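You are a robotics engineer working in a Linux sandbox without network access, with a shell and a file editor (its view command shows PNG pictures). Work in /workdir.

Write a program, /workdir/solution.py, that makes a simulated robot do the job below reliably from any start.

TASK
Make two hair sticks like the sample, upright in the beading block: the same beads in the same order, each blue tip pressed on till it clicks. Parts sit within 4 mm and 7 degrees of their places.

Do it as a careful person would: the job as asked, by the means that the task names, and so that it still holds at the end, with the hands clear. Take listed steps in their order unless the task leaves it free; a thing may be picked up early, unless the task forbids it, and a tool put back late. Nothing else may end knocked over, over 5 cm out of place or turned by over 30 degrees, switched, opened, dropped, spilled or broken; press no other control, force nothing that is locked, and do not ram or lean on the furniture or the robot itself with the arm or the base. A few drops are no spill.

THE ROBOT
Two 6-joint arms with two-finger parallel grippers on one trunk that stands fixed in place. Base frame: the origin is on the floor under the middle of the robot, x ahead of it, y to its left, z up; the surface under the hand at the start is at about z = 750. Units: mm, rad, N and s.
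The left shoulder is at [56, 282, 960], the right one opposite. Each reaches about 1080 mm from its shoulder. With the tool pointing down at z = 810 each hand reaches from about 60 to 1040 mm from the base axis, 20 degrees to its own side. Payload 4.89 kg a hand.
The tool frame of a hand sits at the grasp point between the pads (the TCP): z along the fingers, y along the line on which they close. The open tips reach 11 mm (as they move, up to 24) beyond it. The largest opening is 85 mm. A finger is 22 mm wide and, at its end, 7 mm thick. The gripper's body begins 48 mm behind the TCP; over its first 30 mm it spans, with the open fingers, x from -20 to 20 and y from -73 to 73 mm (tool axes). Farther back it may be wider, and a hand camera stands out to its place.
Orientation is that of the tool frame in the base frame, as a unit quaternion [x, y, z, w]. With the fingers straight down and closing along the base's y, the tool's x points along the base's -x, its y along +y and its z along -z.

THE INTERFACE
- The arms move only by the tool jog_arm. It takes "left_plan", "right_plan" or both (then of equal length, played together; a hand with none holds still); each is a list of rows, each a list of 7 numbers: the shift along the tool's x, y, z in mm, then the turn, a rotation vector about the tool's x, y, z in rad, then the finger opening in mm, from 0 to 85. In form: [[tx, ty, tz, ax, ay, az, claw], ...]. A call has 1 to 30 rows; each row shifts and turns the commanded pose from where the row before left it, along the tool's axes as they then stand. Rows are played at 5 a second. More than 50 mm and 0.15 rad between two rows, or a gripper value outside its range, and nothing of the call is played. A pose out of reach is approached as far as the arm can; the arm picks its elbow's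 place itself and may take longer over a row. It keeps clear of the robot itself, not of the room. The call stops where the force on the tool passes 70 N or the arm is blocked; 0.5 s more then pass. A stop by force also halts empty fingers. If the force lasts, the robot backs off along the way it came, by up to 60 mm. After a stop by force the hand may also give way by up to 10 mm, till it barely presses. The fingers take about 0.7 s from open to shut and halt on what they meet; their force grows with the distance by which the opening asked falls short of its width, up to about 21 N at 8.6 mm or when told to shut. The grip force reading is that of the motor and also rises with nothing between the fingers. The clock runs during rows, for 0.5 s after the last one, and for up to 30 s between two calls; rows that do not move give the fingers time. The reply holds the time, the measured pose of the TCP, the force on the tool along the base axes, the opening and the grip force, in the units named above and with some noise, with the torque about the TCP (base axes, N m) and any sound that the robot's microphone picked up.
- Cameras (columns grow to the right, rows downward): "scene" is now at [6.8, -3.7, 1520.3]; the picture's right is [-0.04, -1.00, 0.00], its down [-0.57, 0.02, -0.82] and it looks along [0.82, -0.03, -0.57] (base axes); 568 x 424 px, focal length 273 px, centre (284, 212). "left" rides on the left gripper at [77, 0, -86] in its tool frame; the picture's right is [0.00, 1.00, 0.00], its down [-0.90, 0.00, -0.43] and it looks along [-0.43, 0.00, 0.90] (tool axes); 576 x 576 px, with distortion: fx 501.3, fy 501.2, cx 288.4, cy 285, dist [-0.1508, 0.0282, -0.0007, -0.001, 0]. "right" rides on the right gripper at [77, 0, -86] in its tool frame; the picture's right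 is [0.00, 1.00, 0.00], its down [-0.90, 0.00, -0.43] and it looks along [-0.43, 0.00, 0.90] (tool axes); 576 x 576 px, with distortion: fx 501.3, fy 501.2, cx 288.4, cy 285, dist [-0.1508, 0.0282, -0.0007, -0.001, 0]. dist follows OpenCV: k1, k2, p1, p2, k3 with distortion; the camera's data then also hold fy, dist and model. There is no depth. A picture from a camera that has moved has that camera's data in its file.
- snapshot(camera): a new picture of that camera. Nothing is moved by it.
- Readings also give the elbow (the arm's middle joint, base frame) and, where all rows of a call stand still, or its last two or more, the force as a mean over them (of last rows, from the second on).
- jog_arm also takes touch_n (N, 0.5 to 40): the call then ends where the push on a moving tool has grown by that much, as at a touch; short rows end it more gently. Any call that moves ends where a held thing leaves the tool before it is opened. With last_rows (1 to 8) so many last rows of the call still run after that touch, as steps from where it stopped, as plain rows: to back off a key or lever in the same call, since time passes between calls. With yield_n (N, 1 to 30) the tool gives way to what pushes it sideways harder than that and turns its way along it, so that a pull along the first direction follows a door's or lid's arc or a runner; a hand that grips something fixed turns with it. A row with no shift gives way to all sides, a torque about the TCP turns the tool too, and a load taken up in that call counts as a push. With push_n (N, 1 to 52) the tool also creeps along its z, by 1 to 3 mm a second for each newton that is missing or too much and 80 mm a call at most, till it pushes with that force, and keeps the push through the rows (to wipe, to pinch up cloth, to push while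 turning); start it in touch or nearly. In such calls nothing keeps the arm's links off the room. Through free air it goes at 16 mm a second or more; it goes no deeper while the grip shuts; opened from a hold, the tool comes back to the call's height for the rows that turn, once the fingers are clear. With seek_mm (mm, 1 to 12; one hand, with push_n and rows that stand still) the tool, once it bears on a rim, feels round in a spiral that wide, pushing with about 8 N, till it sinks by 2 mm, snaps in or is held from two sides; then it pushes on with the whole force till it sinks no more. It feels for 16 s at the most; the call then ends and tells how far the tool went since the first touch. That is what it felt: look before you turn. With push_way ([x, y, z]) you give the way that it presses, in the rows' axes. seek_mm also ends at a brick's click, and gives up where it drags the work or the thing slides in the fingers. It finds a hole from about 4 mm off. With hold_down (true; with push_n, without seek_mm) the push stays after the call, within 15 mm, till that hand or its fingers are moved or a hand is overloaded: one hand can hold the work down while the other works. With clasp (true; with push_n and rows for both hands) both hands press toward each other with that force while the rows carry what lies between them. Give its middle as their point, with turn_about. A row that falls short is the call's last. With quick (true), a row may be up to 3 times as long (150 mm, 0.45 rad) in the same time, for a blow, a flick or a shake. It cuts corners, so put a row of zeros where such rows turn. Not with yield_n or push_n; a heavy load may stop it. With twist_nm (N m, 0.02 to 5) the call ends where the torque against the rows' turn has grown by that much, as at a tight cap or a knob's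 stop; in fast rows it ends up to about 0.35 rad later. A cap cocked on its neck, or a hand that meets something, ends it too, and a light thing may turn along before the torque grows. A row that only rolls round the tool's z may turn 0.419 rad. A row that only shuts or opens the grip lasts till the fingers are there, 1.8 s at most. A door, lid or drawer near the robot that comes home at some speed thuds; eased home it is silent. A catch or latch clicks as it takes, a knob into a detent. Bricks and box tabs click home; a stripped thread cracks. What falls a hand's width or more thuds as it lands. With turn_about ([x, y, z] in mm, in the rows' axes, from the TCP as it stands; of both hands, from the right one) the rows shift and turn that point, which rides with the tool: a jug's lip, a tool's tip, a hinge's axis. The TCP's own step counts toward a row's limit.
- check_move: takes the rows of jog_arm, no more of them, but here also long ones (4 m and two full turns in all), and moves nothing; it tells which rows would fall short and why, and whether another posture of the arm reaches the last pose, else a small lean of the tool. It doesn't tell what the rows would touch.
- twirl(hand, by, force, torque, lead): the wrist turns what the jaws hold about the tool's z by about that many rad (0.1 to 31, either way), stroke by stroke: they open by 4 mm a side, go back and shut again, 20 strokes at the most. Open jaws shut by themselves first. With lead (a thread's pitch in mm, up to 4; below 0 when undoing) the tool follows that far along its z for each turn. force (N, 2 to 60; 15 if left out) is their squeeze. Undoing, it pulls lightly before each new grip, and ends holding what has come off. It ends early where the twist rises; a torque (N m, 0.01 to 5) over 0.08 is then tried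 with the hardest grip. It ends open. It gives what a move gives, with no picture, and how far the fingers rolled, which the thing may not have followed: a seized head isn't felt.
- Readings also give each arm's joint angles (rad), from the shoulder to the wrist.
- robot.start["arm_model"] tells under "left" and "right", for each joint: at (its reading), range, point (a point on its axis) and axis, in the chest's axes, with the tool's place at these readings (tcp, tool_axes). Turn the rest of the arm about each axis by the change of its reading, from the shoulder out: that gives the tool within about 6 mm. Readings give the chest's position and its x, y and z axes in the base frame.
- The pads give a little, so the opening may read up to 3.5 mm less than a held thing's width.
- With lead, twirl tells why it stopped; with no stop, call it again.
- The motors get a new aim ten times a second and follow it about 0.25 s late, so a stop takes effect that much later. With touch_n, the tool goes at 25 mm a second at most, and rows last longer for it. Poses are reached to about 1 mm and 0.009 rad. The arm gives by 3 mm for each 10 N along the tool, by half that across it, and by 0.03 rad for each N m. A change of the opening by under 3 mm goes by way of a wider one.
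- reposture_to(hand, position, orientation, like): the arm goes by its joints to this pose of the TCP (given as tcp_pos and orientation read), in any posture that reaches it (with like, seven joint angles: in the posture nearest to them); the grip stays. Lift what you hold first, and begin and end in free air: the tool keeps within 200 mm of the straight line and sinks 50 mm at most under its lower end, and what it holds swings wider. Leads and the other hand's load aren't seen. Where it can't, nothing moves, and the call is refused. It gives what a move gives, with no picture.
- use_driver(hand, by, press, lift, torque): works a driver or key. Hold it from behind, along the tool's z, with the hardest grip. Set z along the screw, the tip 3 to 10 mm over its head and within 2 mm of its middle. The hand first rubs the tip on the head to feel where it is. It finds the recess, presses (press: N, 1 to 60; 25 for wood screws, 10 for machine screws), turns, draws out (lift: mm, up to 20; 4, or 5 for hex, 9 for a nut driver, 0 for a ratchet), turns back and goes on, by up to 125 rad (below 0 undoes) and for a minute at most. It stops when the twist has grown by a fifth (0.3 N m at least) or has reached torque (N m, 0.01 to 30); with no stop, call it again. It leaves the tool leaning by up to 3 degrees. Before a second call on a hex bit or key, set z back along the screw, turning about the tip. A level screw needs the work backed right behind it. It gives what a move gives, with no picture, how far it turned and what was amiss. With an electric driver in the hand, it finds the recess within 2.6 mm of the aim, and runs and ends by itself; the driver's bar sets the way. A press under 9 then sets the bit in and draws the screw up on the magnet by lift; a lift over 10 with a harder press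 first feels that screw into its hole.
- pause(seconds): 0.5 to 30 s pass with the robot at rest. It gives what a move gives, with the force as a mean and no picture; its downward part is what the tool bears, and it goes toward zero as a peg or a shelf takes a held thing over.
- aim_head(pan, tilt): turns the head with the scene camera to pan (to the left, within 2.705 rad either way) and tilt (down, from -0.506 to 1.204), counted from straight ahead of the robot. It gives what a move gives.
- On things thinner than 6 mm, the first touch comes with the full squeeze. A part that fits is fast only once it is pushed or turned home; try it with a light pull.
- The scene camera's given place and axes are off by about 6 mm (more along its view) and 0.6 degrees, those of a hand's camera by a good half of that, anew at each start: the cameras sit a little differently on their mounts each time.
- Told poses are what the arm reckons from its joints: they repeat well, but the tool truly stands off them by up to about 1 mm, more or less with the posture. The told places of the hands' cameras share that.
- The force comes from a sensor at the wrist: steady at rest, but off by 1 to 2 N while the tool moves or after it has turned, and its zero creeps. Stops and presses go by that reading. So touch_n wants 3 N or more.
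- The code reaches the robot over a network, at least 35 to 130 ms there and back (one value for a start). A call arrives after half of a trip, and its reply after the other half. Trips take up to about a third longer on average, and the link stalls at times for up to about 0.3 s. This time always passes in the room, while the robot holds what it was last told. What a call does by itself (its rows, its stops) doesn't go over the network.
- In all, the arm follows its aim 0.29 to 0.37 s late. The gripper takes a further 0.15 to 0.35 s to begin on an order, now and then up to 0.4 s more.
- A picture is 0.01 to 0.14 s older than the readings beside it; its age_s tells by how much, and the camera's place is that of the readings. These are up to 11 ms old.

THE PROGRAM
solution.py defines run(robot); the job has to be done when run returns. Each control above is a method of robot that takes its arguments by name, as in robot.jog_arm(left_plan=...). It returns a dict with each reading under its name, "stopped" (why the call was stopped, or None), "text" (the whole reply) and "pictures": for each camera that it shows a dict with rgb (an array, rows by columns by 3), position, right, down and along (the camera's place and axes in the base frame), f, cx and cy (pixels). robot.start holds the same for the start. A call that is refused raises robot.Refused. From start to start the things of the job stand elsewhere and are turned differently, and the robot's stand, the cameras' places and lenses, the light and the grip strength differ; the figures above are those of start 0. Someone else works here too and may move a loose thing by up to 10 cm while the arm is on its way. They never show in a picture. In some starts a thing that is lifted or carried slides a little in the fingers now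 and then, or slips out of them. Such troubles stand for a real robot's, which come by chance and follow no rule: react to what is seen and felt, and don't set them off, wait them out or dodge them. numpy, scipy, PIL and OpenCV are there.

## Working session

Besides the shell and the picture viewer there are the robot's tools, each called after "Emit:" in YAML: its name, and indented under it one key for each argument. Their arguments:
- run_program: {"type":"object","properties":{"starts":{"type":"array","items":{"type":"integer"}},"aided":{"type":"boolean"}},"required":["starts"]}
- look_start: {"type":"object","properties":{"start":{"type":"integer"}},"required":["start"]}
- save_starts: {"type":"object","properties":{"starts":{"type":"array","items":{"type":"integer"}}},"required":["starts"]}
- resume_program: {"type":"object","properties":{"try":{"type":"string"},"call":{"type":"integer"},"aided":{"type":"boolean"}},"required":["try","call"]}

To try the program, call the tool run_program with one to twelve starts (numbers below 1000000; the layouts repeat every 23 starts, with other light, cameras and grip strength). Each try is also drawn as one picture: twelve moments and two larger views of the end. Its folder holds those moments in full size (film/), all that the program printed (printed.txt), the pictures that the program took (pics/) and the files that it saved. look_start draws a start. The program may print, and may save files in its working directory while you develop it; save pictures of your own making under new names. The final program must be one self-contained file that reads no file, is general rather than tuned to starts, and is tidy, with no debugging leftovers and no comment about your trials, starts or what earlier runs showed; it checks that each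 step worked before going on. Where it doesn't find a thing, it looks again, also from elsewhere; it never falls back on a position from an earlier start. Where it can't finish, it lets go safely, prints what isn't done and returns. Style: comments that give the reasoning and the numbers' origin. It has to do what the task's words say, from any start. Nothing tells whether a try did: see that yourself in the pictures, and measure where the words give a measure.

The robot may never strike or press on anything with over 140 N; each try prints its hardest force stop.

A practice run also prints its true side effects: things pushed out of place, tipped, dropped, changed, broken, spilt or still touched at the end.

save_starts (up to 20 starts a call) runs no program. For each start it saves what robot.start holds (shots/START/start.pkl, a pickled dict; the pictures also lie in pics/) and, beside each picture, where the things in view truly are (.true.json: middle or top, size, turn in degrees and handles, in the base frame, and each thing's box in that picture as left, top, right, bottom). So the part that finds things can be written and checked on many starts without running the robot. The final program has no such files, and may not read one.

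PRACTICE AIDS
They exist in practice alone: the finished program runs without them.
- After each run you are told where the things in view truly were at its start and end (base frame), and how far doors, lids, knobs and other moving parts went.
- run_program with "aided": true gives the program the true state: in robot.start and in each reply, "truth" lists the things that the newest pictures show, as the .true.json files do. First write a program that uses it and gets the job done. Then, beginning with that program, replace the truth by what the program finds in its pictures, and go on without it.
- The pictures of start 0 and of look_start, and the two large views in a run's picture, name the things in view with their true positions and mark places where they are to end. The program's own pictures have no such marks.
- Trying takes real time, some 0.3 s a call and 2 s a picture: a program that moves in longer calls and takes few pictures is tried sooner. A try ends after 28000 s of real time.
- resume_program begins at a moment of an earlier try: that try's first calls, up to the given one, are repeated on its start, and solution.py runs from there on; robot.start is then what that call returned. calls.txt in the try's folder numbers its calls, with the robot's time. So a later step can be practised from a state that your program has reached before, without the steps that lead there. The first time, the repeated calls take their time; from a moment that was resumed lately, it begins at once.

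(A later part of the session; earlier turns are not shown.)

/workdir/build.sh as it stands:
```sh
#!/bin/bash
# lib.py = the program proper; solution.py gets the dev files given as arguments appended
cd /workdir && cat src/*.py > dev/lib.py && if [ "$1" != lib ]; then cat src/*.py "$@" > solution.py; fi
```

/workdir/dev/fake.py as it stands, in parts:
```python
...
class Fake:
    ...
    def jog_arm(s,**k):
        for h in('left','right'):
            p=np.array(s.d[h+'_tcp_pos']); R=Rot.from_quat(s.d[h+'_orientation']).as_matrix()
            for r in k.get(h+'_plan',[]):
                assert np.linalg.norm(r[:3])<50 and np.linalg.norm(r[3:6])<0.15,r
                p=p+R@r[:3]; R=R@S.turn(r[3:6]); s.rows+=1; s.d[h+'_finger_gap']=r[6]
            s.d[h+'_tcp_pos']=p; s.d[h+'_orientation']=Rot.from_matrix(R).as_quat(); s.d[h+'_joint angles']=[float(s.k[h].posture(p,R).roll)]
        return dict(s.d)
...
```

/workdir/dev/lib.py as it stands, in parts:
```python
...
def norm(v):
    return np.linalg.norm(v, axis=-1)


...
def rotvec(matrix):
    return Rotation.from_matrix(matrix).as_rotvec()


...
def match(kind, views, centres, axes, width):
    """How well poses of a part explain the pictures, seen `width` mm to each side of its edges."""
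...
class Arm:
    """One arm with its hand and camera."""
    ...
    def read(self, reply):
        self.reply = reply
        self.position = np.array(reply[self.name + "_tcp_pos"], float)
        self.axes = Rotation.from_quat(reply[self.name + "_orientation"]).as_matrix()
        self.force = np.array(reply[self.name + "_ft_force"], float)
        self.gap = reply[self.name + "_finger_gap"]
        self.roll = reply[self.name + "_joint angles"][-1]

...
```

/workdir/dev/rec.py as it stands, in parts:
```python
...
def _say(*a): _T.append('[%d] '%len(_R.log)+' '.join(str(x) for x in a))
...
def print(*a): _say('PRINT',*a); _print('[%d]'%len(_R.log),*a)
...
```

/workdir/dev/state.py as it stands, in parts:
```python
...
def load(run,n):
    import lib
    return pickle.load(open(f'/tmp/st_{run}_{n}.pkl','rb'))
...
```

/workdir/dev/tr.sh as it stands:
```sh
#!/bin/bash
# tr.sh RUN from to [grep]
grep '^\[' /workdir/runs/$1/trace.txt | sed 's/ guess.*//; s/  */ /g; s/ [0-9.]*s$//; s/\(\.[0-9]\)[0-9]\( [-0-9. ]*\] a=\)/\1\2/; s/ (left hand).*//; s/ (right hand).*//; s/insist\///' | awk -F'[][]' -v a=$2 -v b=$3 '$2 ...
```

View /workdir/runs/016_start17/film.png

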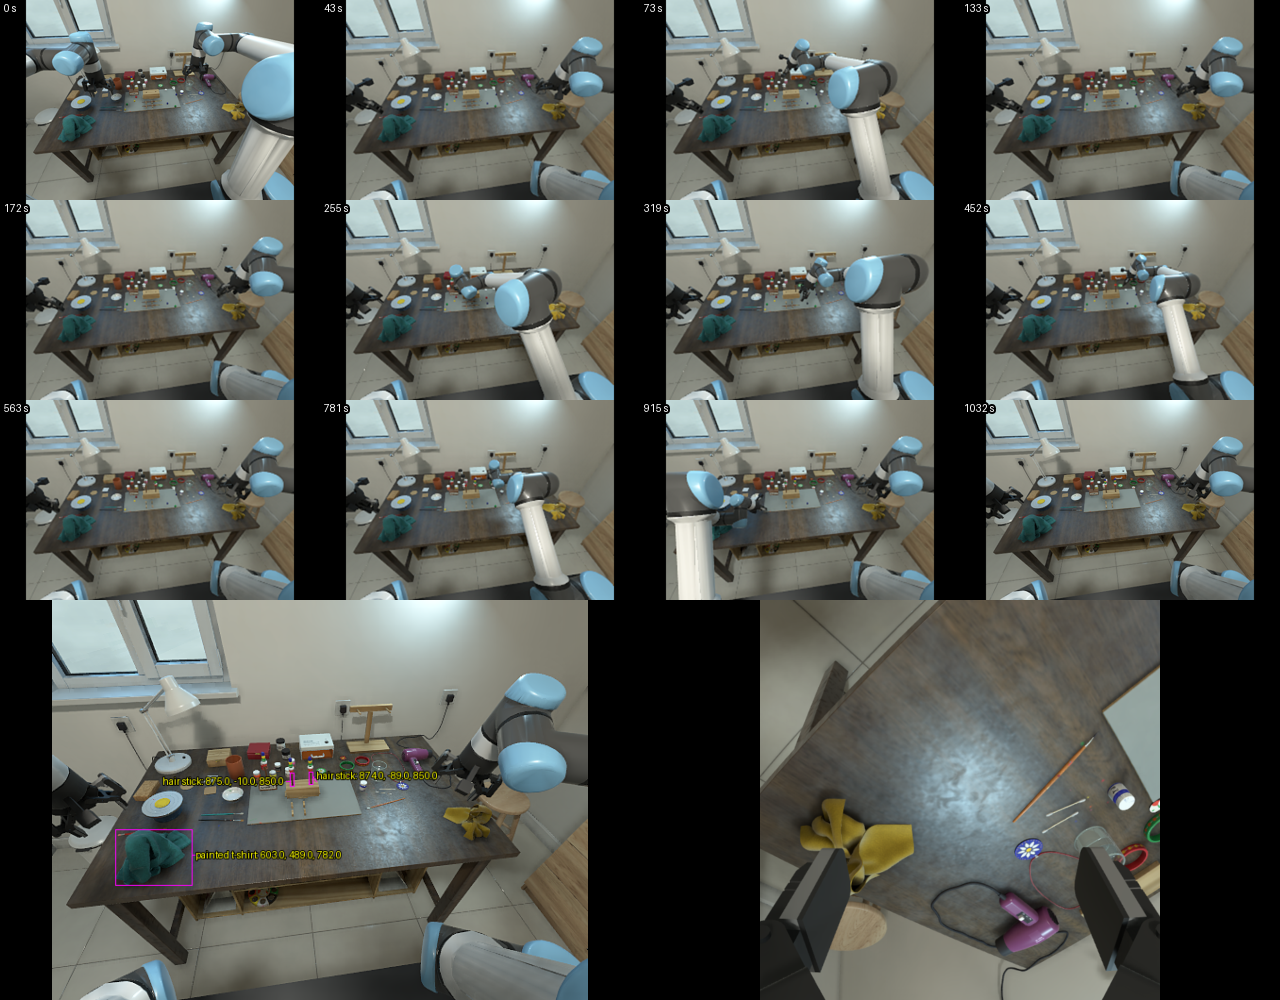

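```bash
cd /workdir; cat > dev/leans.py <<'E'
import sys,glob,pickle,re,numpy as np
np.set_printoptions(precision=1,suppress=True,linewidth=200)
arr=lambda s:np.array(s.split(),float)
for run in sorted(sum([glob.glob('/workdir/runs/'+a) for a in sys.argv[1:]],[])):
    tr=open(run+'/trace.txt').read()
    if 'stand finished' not in tr: continue
    log=pickle.load(open(run+'/log.pkl','rb'))[0]; blocks=[]; tips={}
    for n,(name,tag,k,d) in enumerate(log):
        t=d.get('truth') or []; t=t.get('things') if isinstance(t,dict) else t
        if name=='snapshot':
            for y in t:
                if 'block' in y['name']: blocks.append((tuple(y['centre'][:2]),y.get('turn',y.get('yaw'))))
                if y['name']=='pointed tip' and 930<y['centre'][2]<941: tips[y['centre'][1]>blocks[0][0][1]]=np.array(y['centre'][:2])
    m=[arr(x) for x in re.findall(r'sight_mouth \[([^\]]*)\]',tr)]; B=np.array(blocks[-1][0])
    for side in (False,True):
        ms=[x for x in m if (x[1]>B[1])==side]; h=[x for x in ms if x[2]<820][-1]; H=B+(0,40 if side else -40)
        print(run[-11:],'hole',h[:2]-H,'pin',*[x[:2]-h[:2] for x in ms if x[2]>820][:5],'tip true',tips[side]-H,'%.1f'%np.linalg.norm(tips[side]-H), set(blocks) if len(set(blocks))>1 else '')
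E
python3 dev/leans.py '01[456]*' | sed 's/  */ /g; s/\[ /[/g; s/ \]/]/g' | cut -c1-200
```

```text
/014_start0 hole [-0.3 -0.6] pin [0.7 0.3] [0.7 0.2] [-0.9 1.4] [-0.7 1.5] [-0.3 1.5] tip true [0. 3.] 3.0 
/014_start0 hole [0.3 -0.9] pin [0.2 0.8] [0.3 0.9] [-0.1 1.7] [-0.3 0.9] [0.2 0.9] tip true [0. -1.] 1.0 
/014_start1 hole [-0.9 0.1] pin [-1.4 2.1] [0.5 0.2] [1.6 -0.2] [-0.5 -1.2] [1.2 -0.] tip true [0. 0.] 0.0 
/014_start1 hole [-0.9 0.3] pin [0.4 -0.5] [0.4 -0.3] [0.8 -0.5] [0.1 0.1] [2.7 -1.6] tip true [3. 0.] 3.0 
014_start10 hole [0.2 0.4] pin [0.2 0.2] [-0.4 -0.8] [0.1 -0.5] [0.5 -1.9] [-0.8 -1.4] tip true [3. -1.] 3.2 {((875.0, 50.0), -90.0), ((875.0, 49.0), -90.0)}
014_start10 hole [0.1 0.2] pin [-0.3 -0.7] [0.2 -1.] [0.1 -0.] [-0.6 -0.3] [-1.9 0.1] tip true [1. 0.] 1.0 {((875.0, 50.0), -90.0), ((875.0, 49.0), -90.0)}
/014_start9 hole [1.1 -0.5] pin [2.5 3.] [2.9 3.1] [3.1 2.2] [3. 2.2] [3.4 2.1] tip true [3. -2.] 3.6 
/014_start9 hole [1.4 -0.3] pin [-0.6 1.] [-0.8 0.5] [0.6 0.9] [-1.1 0.4] [1. -0.3] tip true [1. -1.] 1.4 
015_start11 hole [-1.1 0.3] pin [0.7 1.8] [2. 1.6] [2.6 1.4] [2.4 1.7] [2.8 0.2] tip true [3. 1.] 3.2 
015_start11 hole [-1.1 0.1] pin [1.1 -1.] [1.1 -0.2] [0.6 -0.6] [0.6 -0.8] [1.2 0.6] tip true [2. 2.] 2.8 
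/015_start2 hole [0.9 -1.] pin [-1.4 1.9] [1.4 2.3] [1.6 1.8] [2.4 1.7] [2.4 1.1] tip true [3. -2.] 3.6 {((824.0, 150.0), -90.0), ((825.0, 150.0), -90.0)}
/015_start2 hole [0.7 -0.] pin [1.4 -0.] [2.1 -1.9] [2. -0.7] [2.5 -0.2] [3.5 -1.3] tip true [3. -2.] 3.6 {((824.0, 150.0), -90.0), ((825.0, 150.0), -90.0)}
/015_start3 hole [-0.3 0.9] pin [-2.4 -1.4] [-2.6 -1.8] [-3.4 -0.9] [-3. -0.5] [-1.4 -2.8] tip true [-3. -2.] 3.6 
/015_start3 hole [-0.5 0.8] pin [1.4 -2.8] [2.8 -3.2] [3.1 -2.7] [3.6 -1.4] [4. -0.9] tip true [3. 0.] 3.0 
/015_start4 hole [-1.3 -0.5] pin [2.4 -1.3] [3.7 -1.2] [3.6 -2.] [3.6 -1.8] [3.4 -1.7] tip true [2. 2.] 2.8 {((875.0, 150.0), -90.0), ((876.0, 151.0), -90.0), ((970.0, 830.0), -6.0)}
/015_start4 hole [-1.6 -0.2] pin [0.8 -0.1] [-0.4 -2.7] [0.7 0.1] [1.5 0.3] [0.8 -0.9] tip true [1. -3.] 3.2 {((875.0, 150.0), -90.0), ((876.0, 151.0), -90.0), ((970.0, 830.0), -6.0)}
/015_start6 hole [-1.1 0.7] pin [1.2 -5.] [2.3 -5.4] [3.4 -4.9] [3.4 -5.3] [2.8 -2.8] tip true [3. 0.] 3.0 
/015_start6 hole [-1.4 0.3] pin [-0. -1.2] [1.3 -0.7] [1.7 -2.5] [1.4 -1.1] [2.5 -1.9] tip true [2. -3.] 3.6 
/015_start7 hole [0. -0.4] pin [0.2 1.1] [0.4 0.2] [0.8 -0.4] [0.2 0.2] [0.6 0.7] tip true [1. 2.] 2.2 
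/015_start7 hole [-0.4 -0.4] pin [1.3 0.3] [1.3 -0.1] [1.6 1.] [1.5 -0.2] [0.9 -2.5] tip true [-2. -3.] 3.6 
/015_start8 hole [0.8 -0.2] pin [-0.6 -0.4] [2.2 -1.7] [2.3 -2.3] [2.2 -1.7] [2.4 -3.3] tip true [3. -2.] 3.6 
/015_start8 hole [0.5 -0.2] pin [-0.2 -0.] [-0.2 0.] [1.5 1.8] [1.7 2.4] [2. 1.4] tip true [3. 1.] 3.2 
016_start12 hole [-0.1 0.4] pin [2.2 -2.7] [3.9 -1.3] [3.2 -0.5] [4.3 -1.6] [3.6 -1.8] tip true [4. -2.] 4.5 
016_start12 hole [-0.4 0.4] pin [1.1 -0.4] [1.1 -0.4] [0.6 -1.4] [1.1 -0.4] [1.2 -1.8] tip true [2. -2.] 2.8 
016_start13 hole [-0.3 -1.4] pin [0.8 1.6] [-0.6 1.] [1.6 1.3] [-1.2 0.] [-0.6 0.7] tip true [2. 2.] 2.8 
016_start13 hole [-0.5 -1.3] pin [-0.4 0.8] [1.3 1.2] [0.7 0.9] [-0.3 0.8] [0.7 0.7] tip true [0. 2.] 2.0 
016_start14 hole [-0.5 0.] pin [0.1 0.2] [0.1 -1.] [-0.5 -1.7] [0.4 0.8] [0.7 3.2] tip true [0. 3.] 3.0 
016_start14 hole [-0.8 -0.1] pin [0.3 -1.3] [0.6 -1.7] [1.8 -1.1] [-0.2 0.5] [1.4 -1.] tip true [2. 1.] 2.2 
016_start15 hole [1. -0.7] pin [-1. 0.8] [-0.9 0.9] [0.5 0.1] [1.5 0.8] [4.1 0.] tip true [3. 0.] 3.0 
016_start15 hole [0.9 -0.1] pin [-0.9 -0.7] [-0.8 0.1] [-0.6 -0.8] [-0.8 -1.1] [-0.9 -1.2] tip true [-1. 0.] 1.0 
016_start16 hole [1.2 -1.2] pin [-1.5 0.8] [-1.3 1.1] [-0.8 -1.5] [0.4 -3.3] [2. -2.6] tip true [1. -1.] 1.4 
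016_start16 hole [1.6 -1.1] pin [0.2 -2.6] [1.2 -2.4] [1.5 -2.9] [1.9 -2.9] [2.5 -2.3] tip true [-1. 2.] 2.2 
016_start17 hole [2.3 -2.5] pin [-3.7 -1.] [-4. -1.1] [-4.4 0.2] [-4.2 -0.2] [-3. 2.1] tip true [0. 3.] 3.0 {((874.0, -50.0), -90.0), ((875.0, -51.0), -90.0), ((875.0, -50.0), -90.0)}
016_start17 hole [2.2 -2.6] pin [-1.7 1.] [-1.7 1.1] [-1.5 0.8] [-1.2 2.] [-1.5 0.6] tip true [2. 1.] 2.2 {((874.0, -50.0), -90.0), ((875.0, -51.0), -90.0), ((875.0, -50.0), -90.0)}
016_start18 hole [0.1 -1.] pin [-0.4 1.5] [-0.6 1.1] [-0.9 1.5] [0.9 1.6] [0.5 1.9] tip true [2. 0.] 2.0 
016_start18 hole [0.1 -0.8] pin [0.4 1.2] [-1. 1.4] [0.4 1.3] [-0.2 1.3] [1.6 1.3] tip true [3. 0.] 3.0 
016_start19 hole [-0.1 -0.6] pin [-0.1 0.8] [-0.2 0.7] [0. 0.1] [0.8 -0.3] [-0.1 -0.4] tip true [1. -2.] 2.2 
016_start19 hole [-0.1 -0.4] pin [-0. 0.5] [0.8 -0.5] [3.4 -0.4] [4.7 -0.8] [4.6 -0.4] tip true [3. -2.] 3.6 
016_start20 hole [1.4 0.3] pin [-1.5 -0.8] [-1.6 -1.] [1.2 -1.5] [1.9 -0.5] [2.4 -1.2] tip true [3. -2.] 3.6 
016_start20 hole [0.7 0.9] pin [-1. -1.5] [-0.5 -1.9] [-0.1 -1.7] [-0.5 -0.8] [0.1 1.4] tip true [2. 1.] 2.2 
016_start21 hole [-0.3 0.5] pin [-3.1 1.3] [-2.4 1.3] [-3. 1.] [-3.4 2.] [-3. -0.] tip true [-3. 1.] 3.2 
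016_start21 hole [-0.7 0.6] pin [1.2 0.3] [1.2 0.4] [1.4 -0.4] [1. -0.5] [2.4 -1.] tip true [3. -1.] 3.2 
016_start22 hole [-0. -0.5] pin [-0.2 -0.1] [-0.5 1.] [-0.3 0.2] [-0.4 0.2] [2.3 -0.7] tip true [3. 1.] 3.2 
016_start22 hole [0.1 -0.5] pin [-2.8 1.9] [-4.2 0.6] [-3.9 1.9] [-4.1 2.1] [-4.1 -0.] tip true [-3. -1.] 3.2 
/016_start5 hole [-0. 0.3] pin [-0.3 -0.3] [0.1 0.1] [0.1 -0.4] [0.1 0.3] [-0.9 -2.1] tip true [1. -3.] 3.2 
/016_start5 hole [-0.6 0.7] pin [0.3 -0.3] [0.5 -0.3] [2.7 -0.5] [2.9 -0.2] [4.5 -1.2] tip true [1. -2.] 2.2 
```

```bash
cd /workdir; W=200 dev/tr.sh 016_start17 1 150 'solve|examine|refind|sight|held|lower|slide'; grep -A1 -h solve_mount runs/016*/trace.txt | grep -v '^--' | paste - - | sed 's/  */ /g' | cut -c1-150
```

```text
[16] solve_mount ([-0.21 0.11 -1.71 0. -0. -0. ]; [[877.21 -90.98 809.8 ]
[31] solve_mount ([-0.36 2.28 -3.83 -0. -0. -0. ]; [[876.52 -91.62 809.76]
[101] examine red bead c=[948.3 -79.68 765. ] a=[0. 0. 1.] cl=1.96 cr=0.84 ERR=[ 0.3 -1.7 0. ] tilt 0/0
[101] plan_grasp right p=[946.5 -79.4 785.64] z=[ 0.37 -0.06 -0.93] y=[-0.15 -0.99 0. ] open=32.0 final=True held=[-6. -0. 19.84] [ 0.37 0. -0.93]
[105] refind red bead c=[948.3 -79.45 765. ] a=[0. 0. 1.] cl=2.42 cr=0.78 ERR=[ 0.3 -1.4 0. ] tilt 0/0
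[108] pick gap=19.5 held=[-5.57 -0. 19. ]
[110] fit_held red bead c=[-8.4 0.2 19.39] a=[ 0.41 0.01 -0.91] cl=3.42 cr=0.00 ERR=[-0.2 -1.2 -1.4] tilt 2/1
[111] fit_held red bead c=[-7.3 0.3 18.06] a=[ 0.39 -0. -0.92] cl=3.29 cr=0.00 ERR=[ 0.3 -1.4 0.2] tilt 1/1
[123] examine stick c=[792.1 -50.41 772.86] a=[ 0. -1. 0.] cl=1.41 cr=0.44 ERR=[ 0.1 -0.4 -1.1] tilt 90/90
[123] plan_grasp right p=[789.63 -79.36 792.9 ] z=[ 0.11 0.56 -0.82] y=[0.99 0. 0.13] open=25.6 final=True held=[12.69 -0. 32.94] [-0.83 -0. -0.56]
[127] refind stick c=[792.5 -50.67 772.86] a=[ 0. -1. 0.] cl=1.93 cr=0.56 ERR=[ 0.6 -0.7 -1.1] tilt 90/90
[130] pick gap=13.5 held=[12.17 0. 32.87]
[132] fit_held stick c=[11.9 0.45 32.79] a=[-0.83 -0.02 -0.56] cl=1.67 cr=0.00 ERR=[ 1.3 -1.5 -1.1] tilt 90/90
[136] sight_mouth [876.28 -92.5 810. ]
[136] fit_held stick c=[11.9 0.33 32.66] a=[-0.83 -0.01 -0.56] cl=1.65 cr=0.00 ERR=[ 1.4 -1.6 0. ] tilt 1/1
[139] fit_held stick c=[11.9 0.2 32.72] a=[-0.83 -0.01 -0.56] cl=1.58 cr=0.00 ERR=[ 1.7 -2.1 0.3] tilt 1/1
[140] lower 10.76 F=[-0.1 -0.5 0.2] stopped=None
[141] lower 42.04 F=[ 0.2 0.4 -0.3] stopped=None
[141] slide_in True
[16] solve_mount ([ 4.46 2.68 6.09 -0. 0. -0. ]; [[825.17 110.1 810.39]	 [825.26 190.1 810.39]]; 0.11) 0.1s
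[30] solve_mount ([-3.41 1.54 10.86 0. 0. 0. ]; [[823.75 109.95 810.14]	 [824.17 189.95 810.14]]; 0.15) 0.1s
[33] solve_mount ([ 0.14 -2.08 2.91 -0. 0.01 -0. ]; [[876.07 -90.8 809.8 ]	 [875.79 -10.8 809.8 ]]; 0.18) 0.1s
[47] solve_mount ([-0.59 2.32 -1.64 -0. -0. 0. ]; [[875.33 -91.2 810.36]	 [874.88 -11.21 810.36]]; 0.14) 0.0s
[16] solve_mount ([ 1.29 -1.43 -0.37 -0. 0.01 0. ]; [[874.46 58.96 810.21]	 [874.54 138.95 810.21]]; 0.07) 0.1s
[31] solve_mount ([-0.57 -2.24 -6.15 0. 0. -0. ]; [[874.94 60.06 809.64]	 [874.68 140.05 809.64]]; 0.11) 0.1s
[16] solve_mount ([0.26 1.7 0.92 0. 0. 0. ]; [[824.35 -40.41 810.28]	 [824.88 39.59 810.28]]; 0.11) 0.1s
[30] solve_mount ([-1.76 -0.01 7.71 -0. 0.01 -0. ]; [[825.21 -39.33 810.53]	 [825.12 40.68 810.53]]; 0.08) 0.1s
[16] solve_mount ([-3.7 1.06 -0.92 -0. -0. -0. ]; [[824.75 -40.91 809.6 ]	 [825.03 39.09 809.6 ]]; 0.19) 0.1s
[30] solve_mount ([-1.86 -1.57 8.07 0.01 -0. -0. ]; [[825.76 -41.47 810.14]	 [826.12 38.53 810.14]]; 0.16) 0.1s
[16] solve_mount ([-0.21 0.11 -1.71 0. -0. -0. ]; [[877.21 -90.98 809.8 ]	 [876.69 -10.99 809.8 ]]; 0.22) 0.1s
[31] solve_mount ([-0.36 2.28 -3.83 -0. -0. -0. ]; [[876.52 -91.62 809.76]	 [876.22 -11.62 809.76]]; 0.13) 0.1s
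[16] solve_mount ([-3.11 4.19 10.7 -0. -0. 0. ]; [[825.91 59.52 809.96]	 [825.91 139.52 809.96]]; 0.09) 0.1s
[30] solve_mount ([1.21 3. 5.32 0. 0.01 0. ]; [[824.09 60.29 810.52]	 [824.68 140.29 810.52]]; 0.18) 0.1s
[16] solve_mount ([ 1.91 1.97 -3.47 -0. 0.01 0. ]; [[825.35 9.5 810.44]	 [825.38 89.49 810.44]]; 0.17) 0.1s
[30] solve_mount ([-1.17 -3.9 9.2 0. 0. 0. ]; [[825.89 8.86 810.15]	 [826.43 88.87 810.15]]; 0.21) 0.2s
[16] solve_mount ([-1.34 -4.17 -2.49 -0.01 0. 0. ]; [[875.14 -40.18 810.14]	 [875.42 39.82 810.14]]; 0.12) 0.1s
[30] solve_mount ([ 2.27 2.56 0.27 0. -0. -0. ]; [[874.48 -40.13 810.24]	 [875.43 39.86 810.24]]; 0.09) 0.1s
[16] solve_mount ([-0.47 -2.69 1.76 0. 0. -0. ]; [[824.85 60.2 810.07]	 [825.19 140.2 810.07]]; 0.13) 0.1s
[30] solve_mount ([ 3.06 0.59 -0.73 0. 0.01 -0. ]; [[824.95 59.73 810.69]	 [824.95 139.73 810.69]]; 0.10) 0.1s
[15] solve_mount ([-1.64 -0.83 -4.7 0. -0. -0. ]; [[825.18 9.45 810.15]	 [825.2 89.44 810.15]]; 0.12) 0.1s
[29] solve_mount ([ 1.15 1.86 4.08 -0.01 -0. -0. ]; [[825.78 9.2 809.84]	 [825.61 89.2 809.84]]; 0.15) 0.2s
[33] solve_mount ([ 0.44 0.76 3.92 0. -0. 0. ]; [[875.24 -90.96 810.01]	 [875.23 -10.96 810.01]]; 0.14) 0.1s
[47] solve_mount ([-0.41 1.35 0.2 -0.01 0. 0. ]; [[875.17 -90.17 810.39]	 [875.2 -10.17 810.39]]; 0.24) 0.2s
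```

```bash
cd /workdir; cat > /tmp/a.py <<'E'
import sys,glob,pickle,re,numpy as np
for run in sorted(glob.glob('/workdir/runs/01[3-9]*')):
    log=pickle.load(open(run+'/log.pkl','rb'))[0]; tr=open(run+'/trace.txt').read().splitlines()
    for n,(name,tag,k,d) in enumerate(log):
        if 'left the tool' in (d.get('stopped') or ''):
            h='left' if 'left_plan' in k else 'right'
            nxt=next((l for l in tr if re.match(r'\[(\d+)\] examine [^N]',l) and int(l[1:l.index(']')])>n),'')
            print(run[-11:],n+1,d[h+'_tcp_pos'],'thud' in ''.join(x[3].get('text','') for x in log[n:n+3]),re.sub(' +',' ',nxt)[:85])
E
python3 /tmp/a.py
```

```text
/014_start1 280 [749.3, 246.6, 820.7] False [294] examine white bead c=[767.11 224.44 763. ] a=[0. 0. 1.] cl=2.89 cr=0.68 ERR=[0.
015_start11 138 [744.2, 18.0, 823.4] False [152] examine stick c=[744.98 49.12 774.83] a=[ 0.01 -1. 0. ] cl=1.90 cr=0.55 ERR=[-0
/015_start2 195 [727.5, 204.0, 938.8] False [209] examine red bead c=[669.41 340.82 765. ] a=[0. 0. 1.] cl=2.52 cr=0.90 ERR=[-0.6
/015_start2 460 [788.6, 228.8, 974.6] True [486] examine green bead c=[564.73 396.33 757.5 ] a=[0. 0. 1.] cl=2.89 cr=0.92 ERR=[-
015_start20 426 [871.7, 39.0, 964.7] True 
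016_start13 126 [778.2, -77.0, 919.2] False [140] examine stick c=[792.33 -48.96 773.58] a=[ 0.01 -1. 0. ] cl=1.79 cr=0.50 ERR=[ 
016_start13 186 [771.7, -50.7, 876.6] False [200] examine stick c=[768.94 -38.26 764.24] a=[ 0.04 -1. 0.05] cl=1.58 cr=0.52 ERR=[
```

```bash
cd /workdir; cat > dev/drop.py <<'E'


# ---- development stress test: opens the fingers during some carries (not part of the final program)
_play=Arm.play; _state={'armed':False,'dice':None,'left':3}
_pk=pick
def pick(bench,part,station):
    r=_pk(bench,part,station)
    if _state['dice'] is None: _state['dice']=np.random.default_rng(int(abs(part.centre[0])*1000))
    _state['armed']=_state['left']>0 and _state['dice'].random()<0.25
    return r
def _play2(s,poses,**o):
    if _state['armed'] and s.held and len(poses)>5 and not o:
        _state['armed']=False; _state['left']-=1; k=int(_state['dice'].integers(1,min(len(poses),26)))
        rows=[]; p,a=s.aim
        for i,(q,b) in enumerate(poses[:k+3]):
            rows.append([float(v) for v in (*(a.T@(q-p)),*rotvec(a.T@b),0 if i<k else s.gap+14)]); p,a=q,b
        s.read(s.robot.jog_arm(**{s.name+'_plan':rows})); s.aim=p,a
        _say('INJECTED DROP',s.held.kind.name,s.position)
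        _play(s,[s.aim]*3)
        return 'dropped on purpose'
    return _play(s,poses,**o)
Arm.play=_play2
E
./build.sh dev/rec.py dev/drop.py; python3 -c "import solution"
```

```text
(no output)
```

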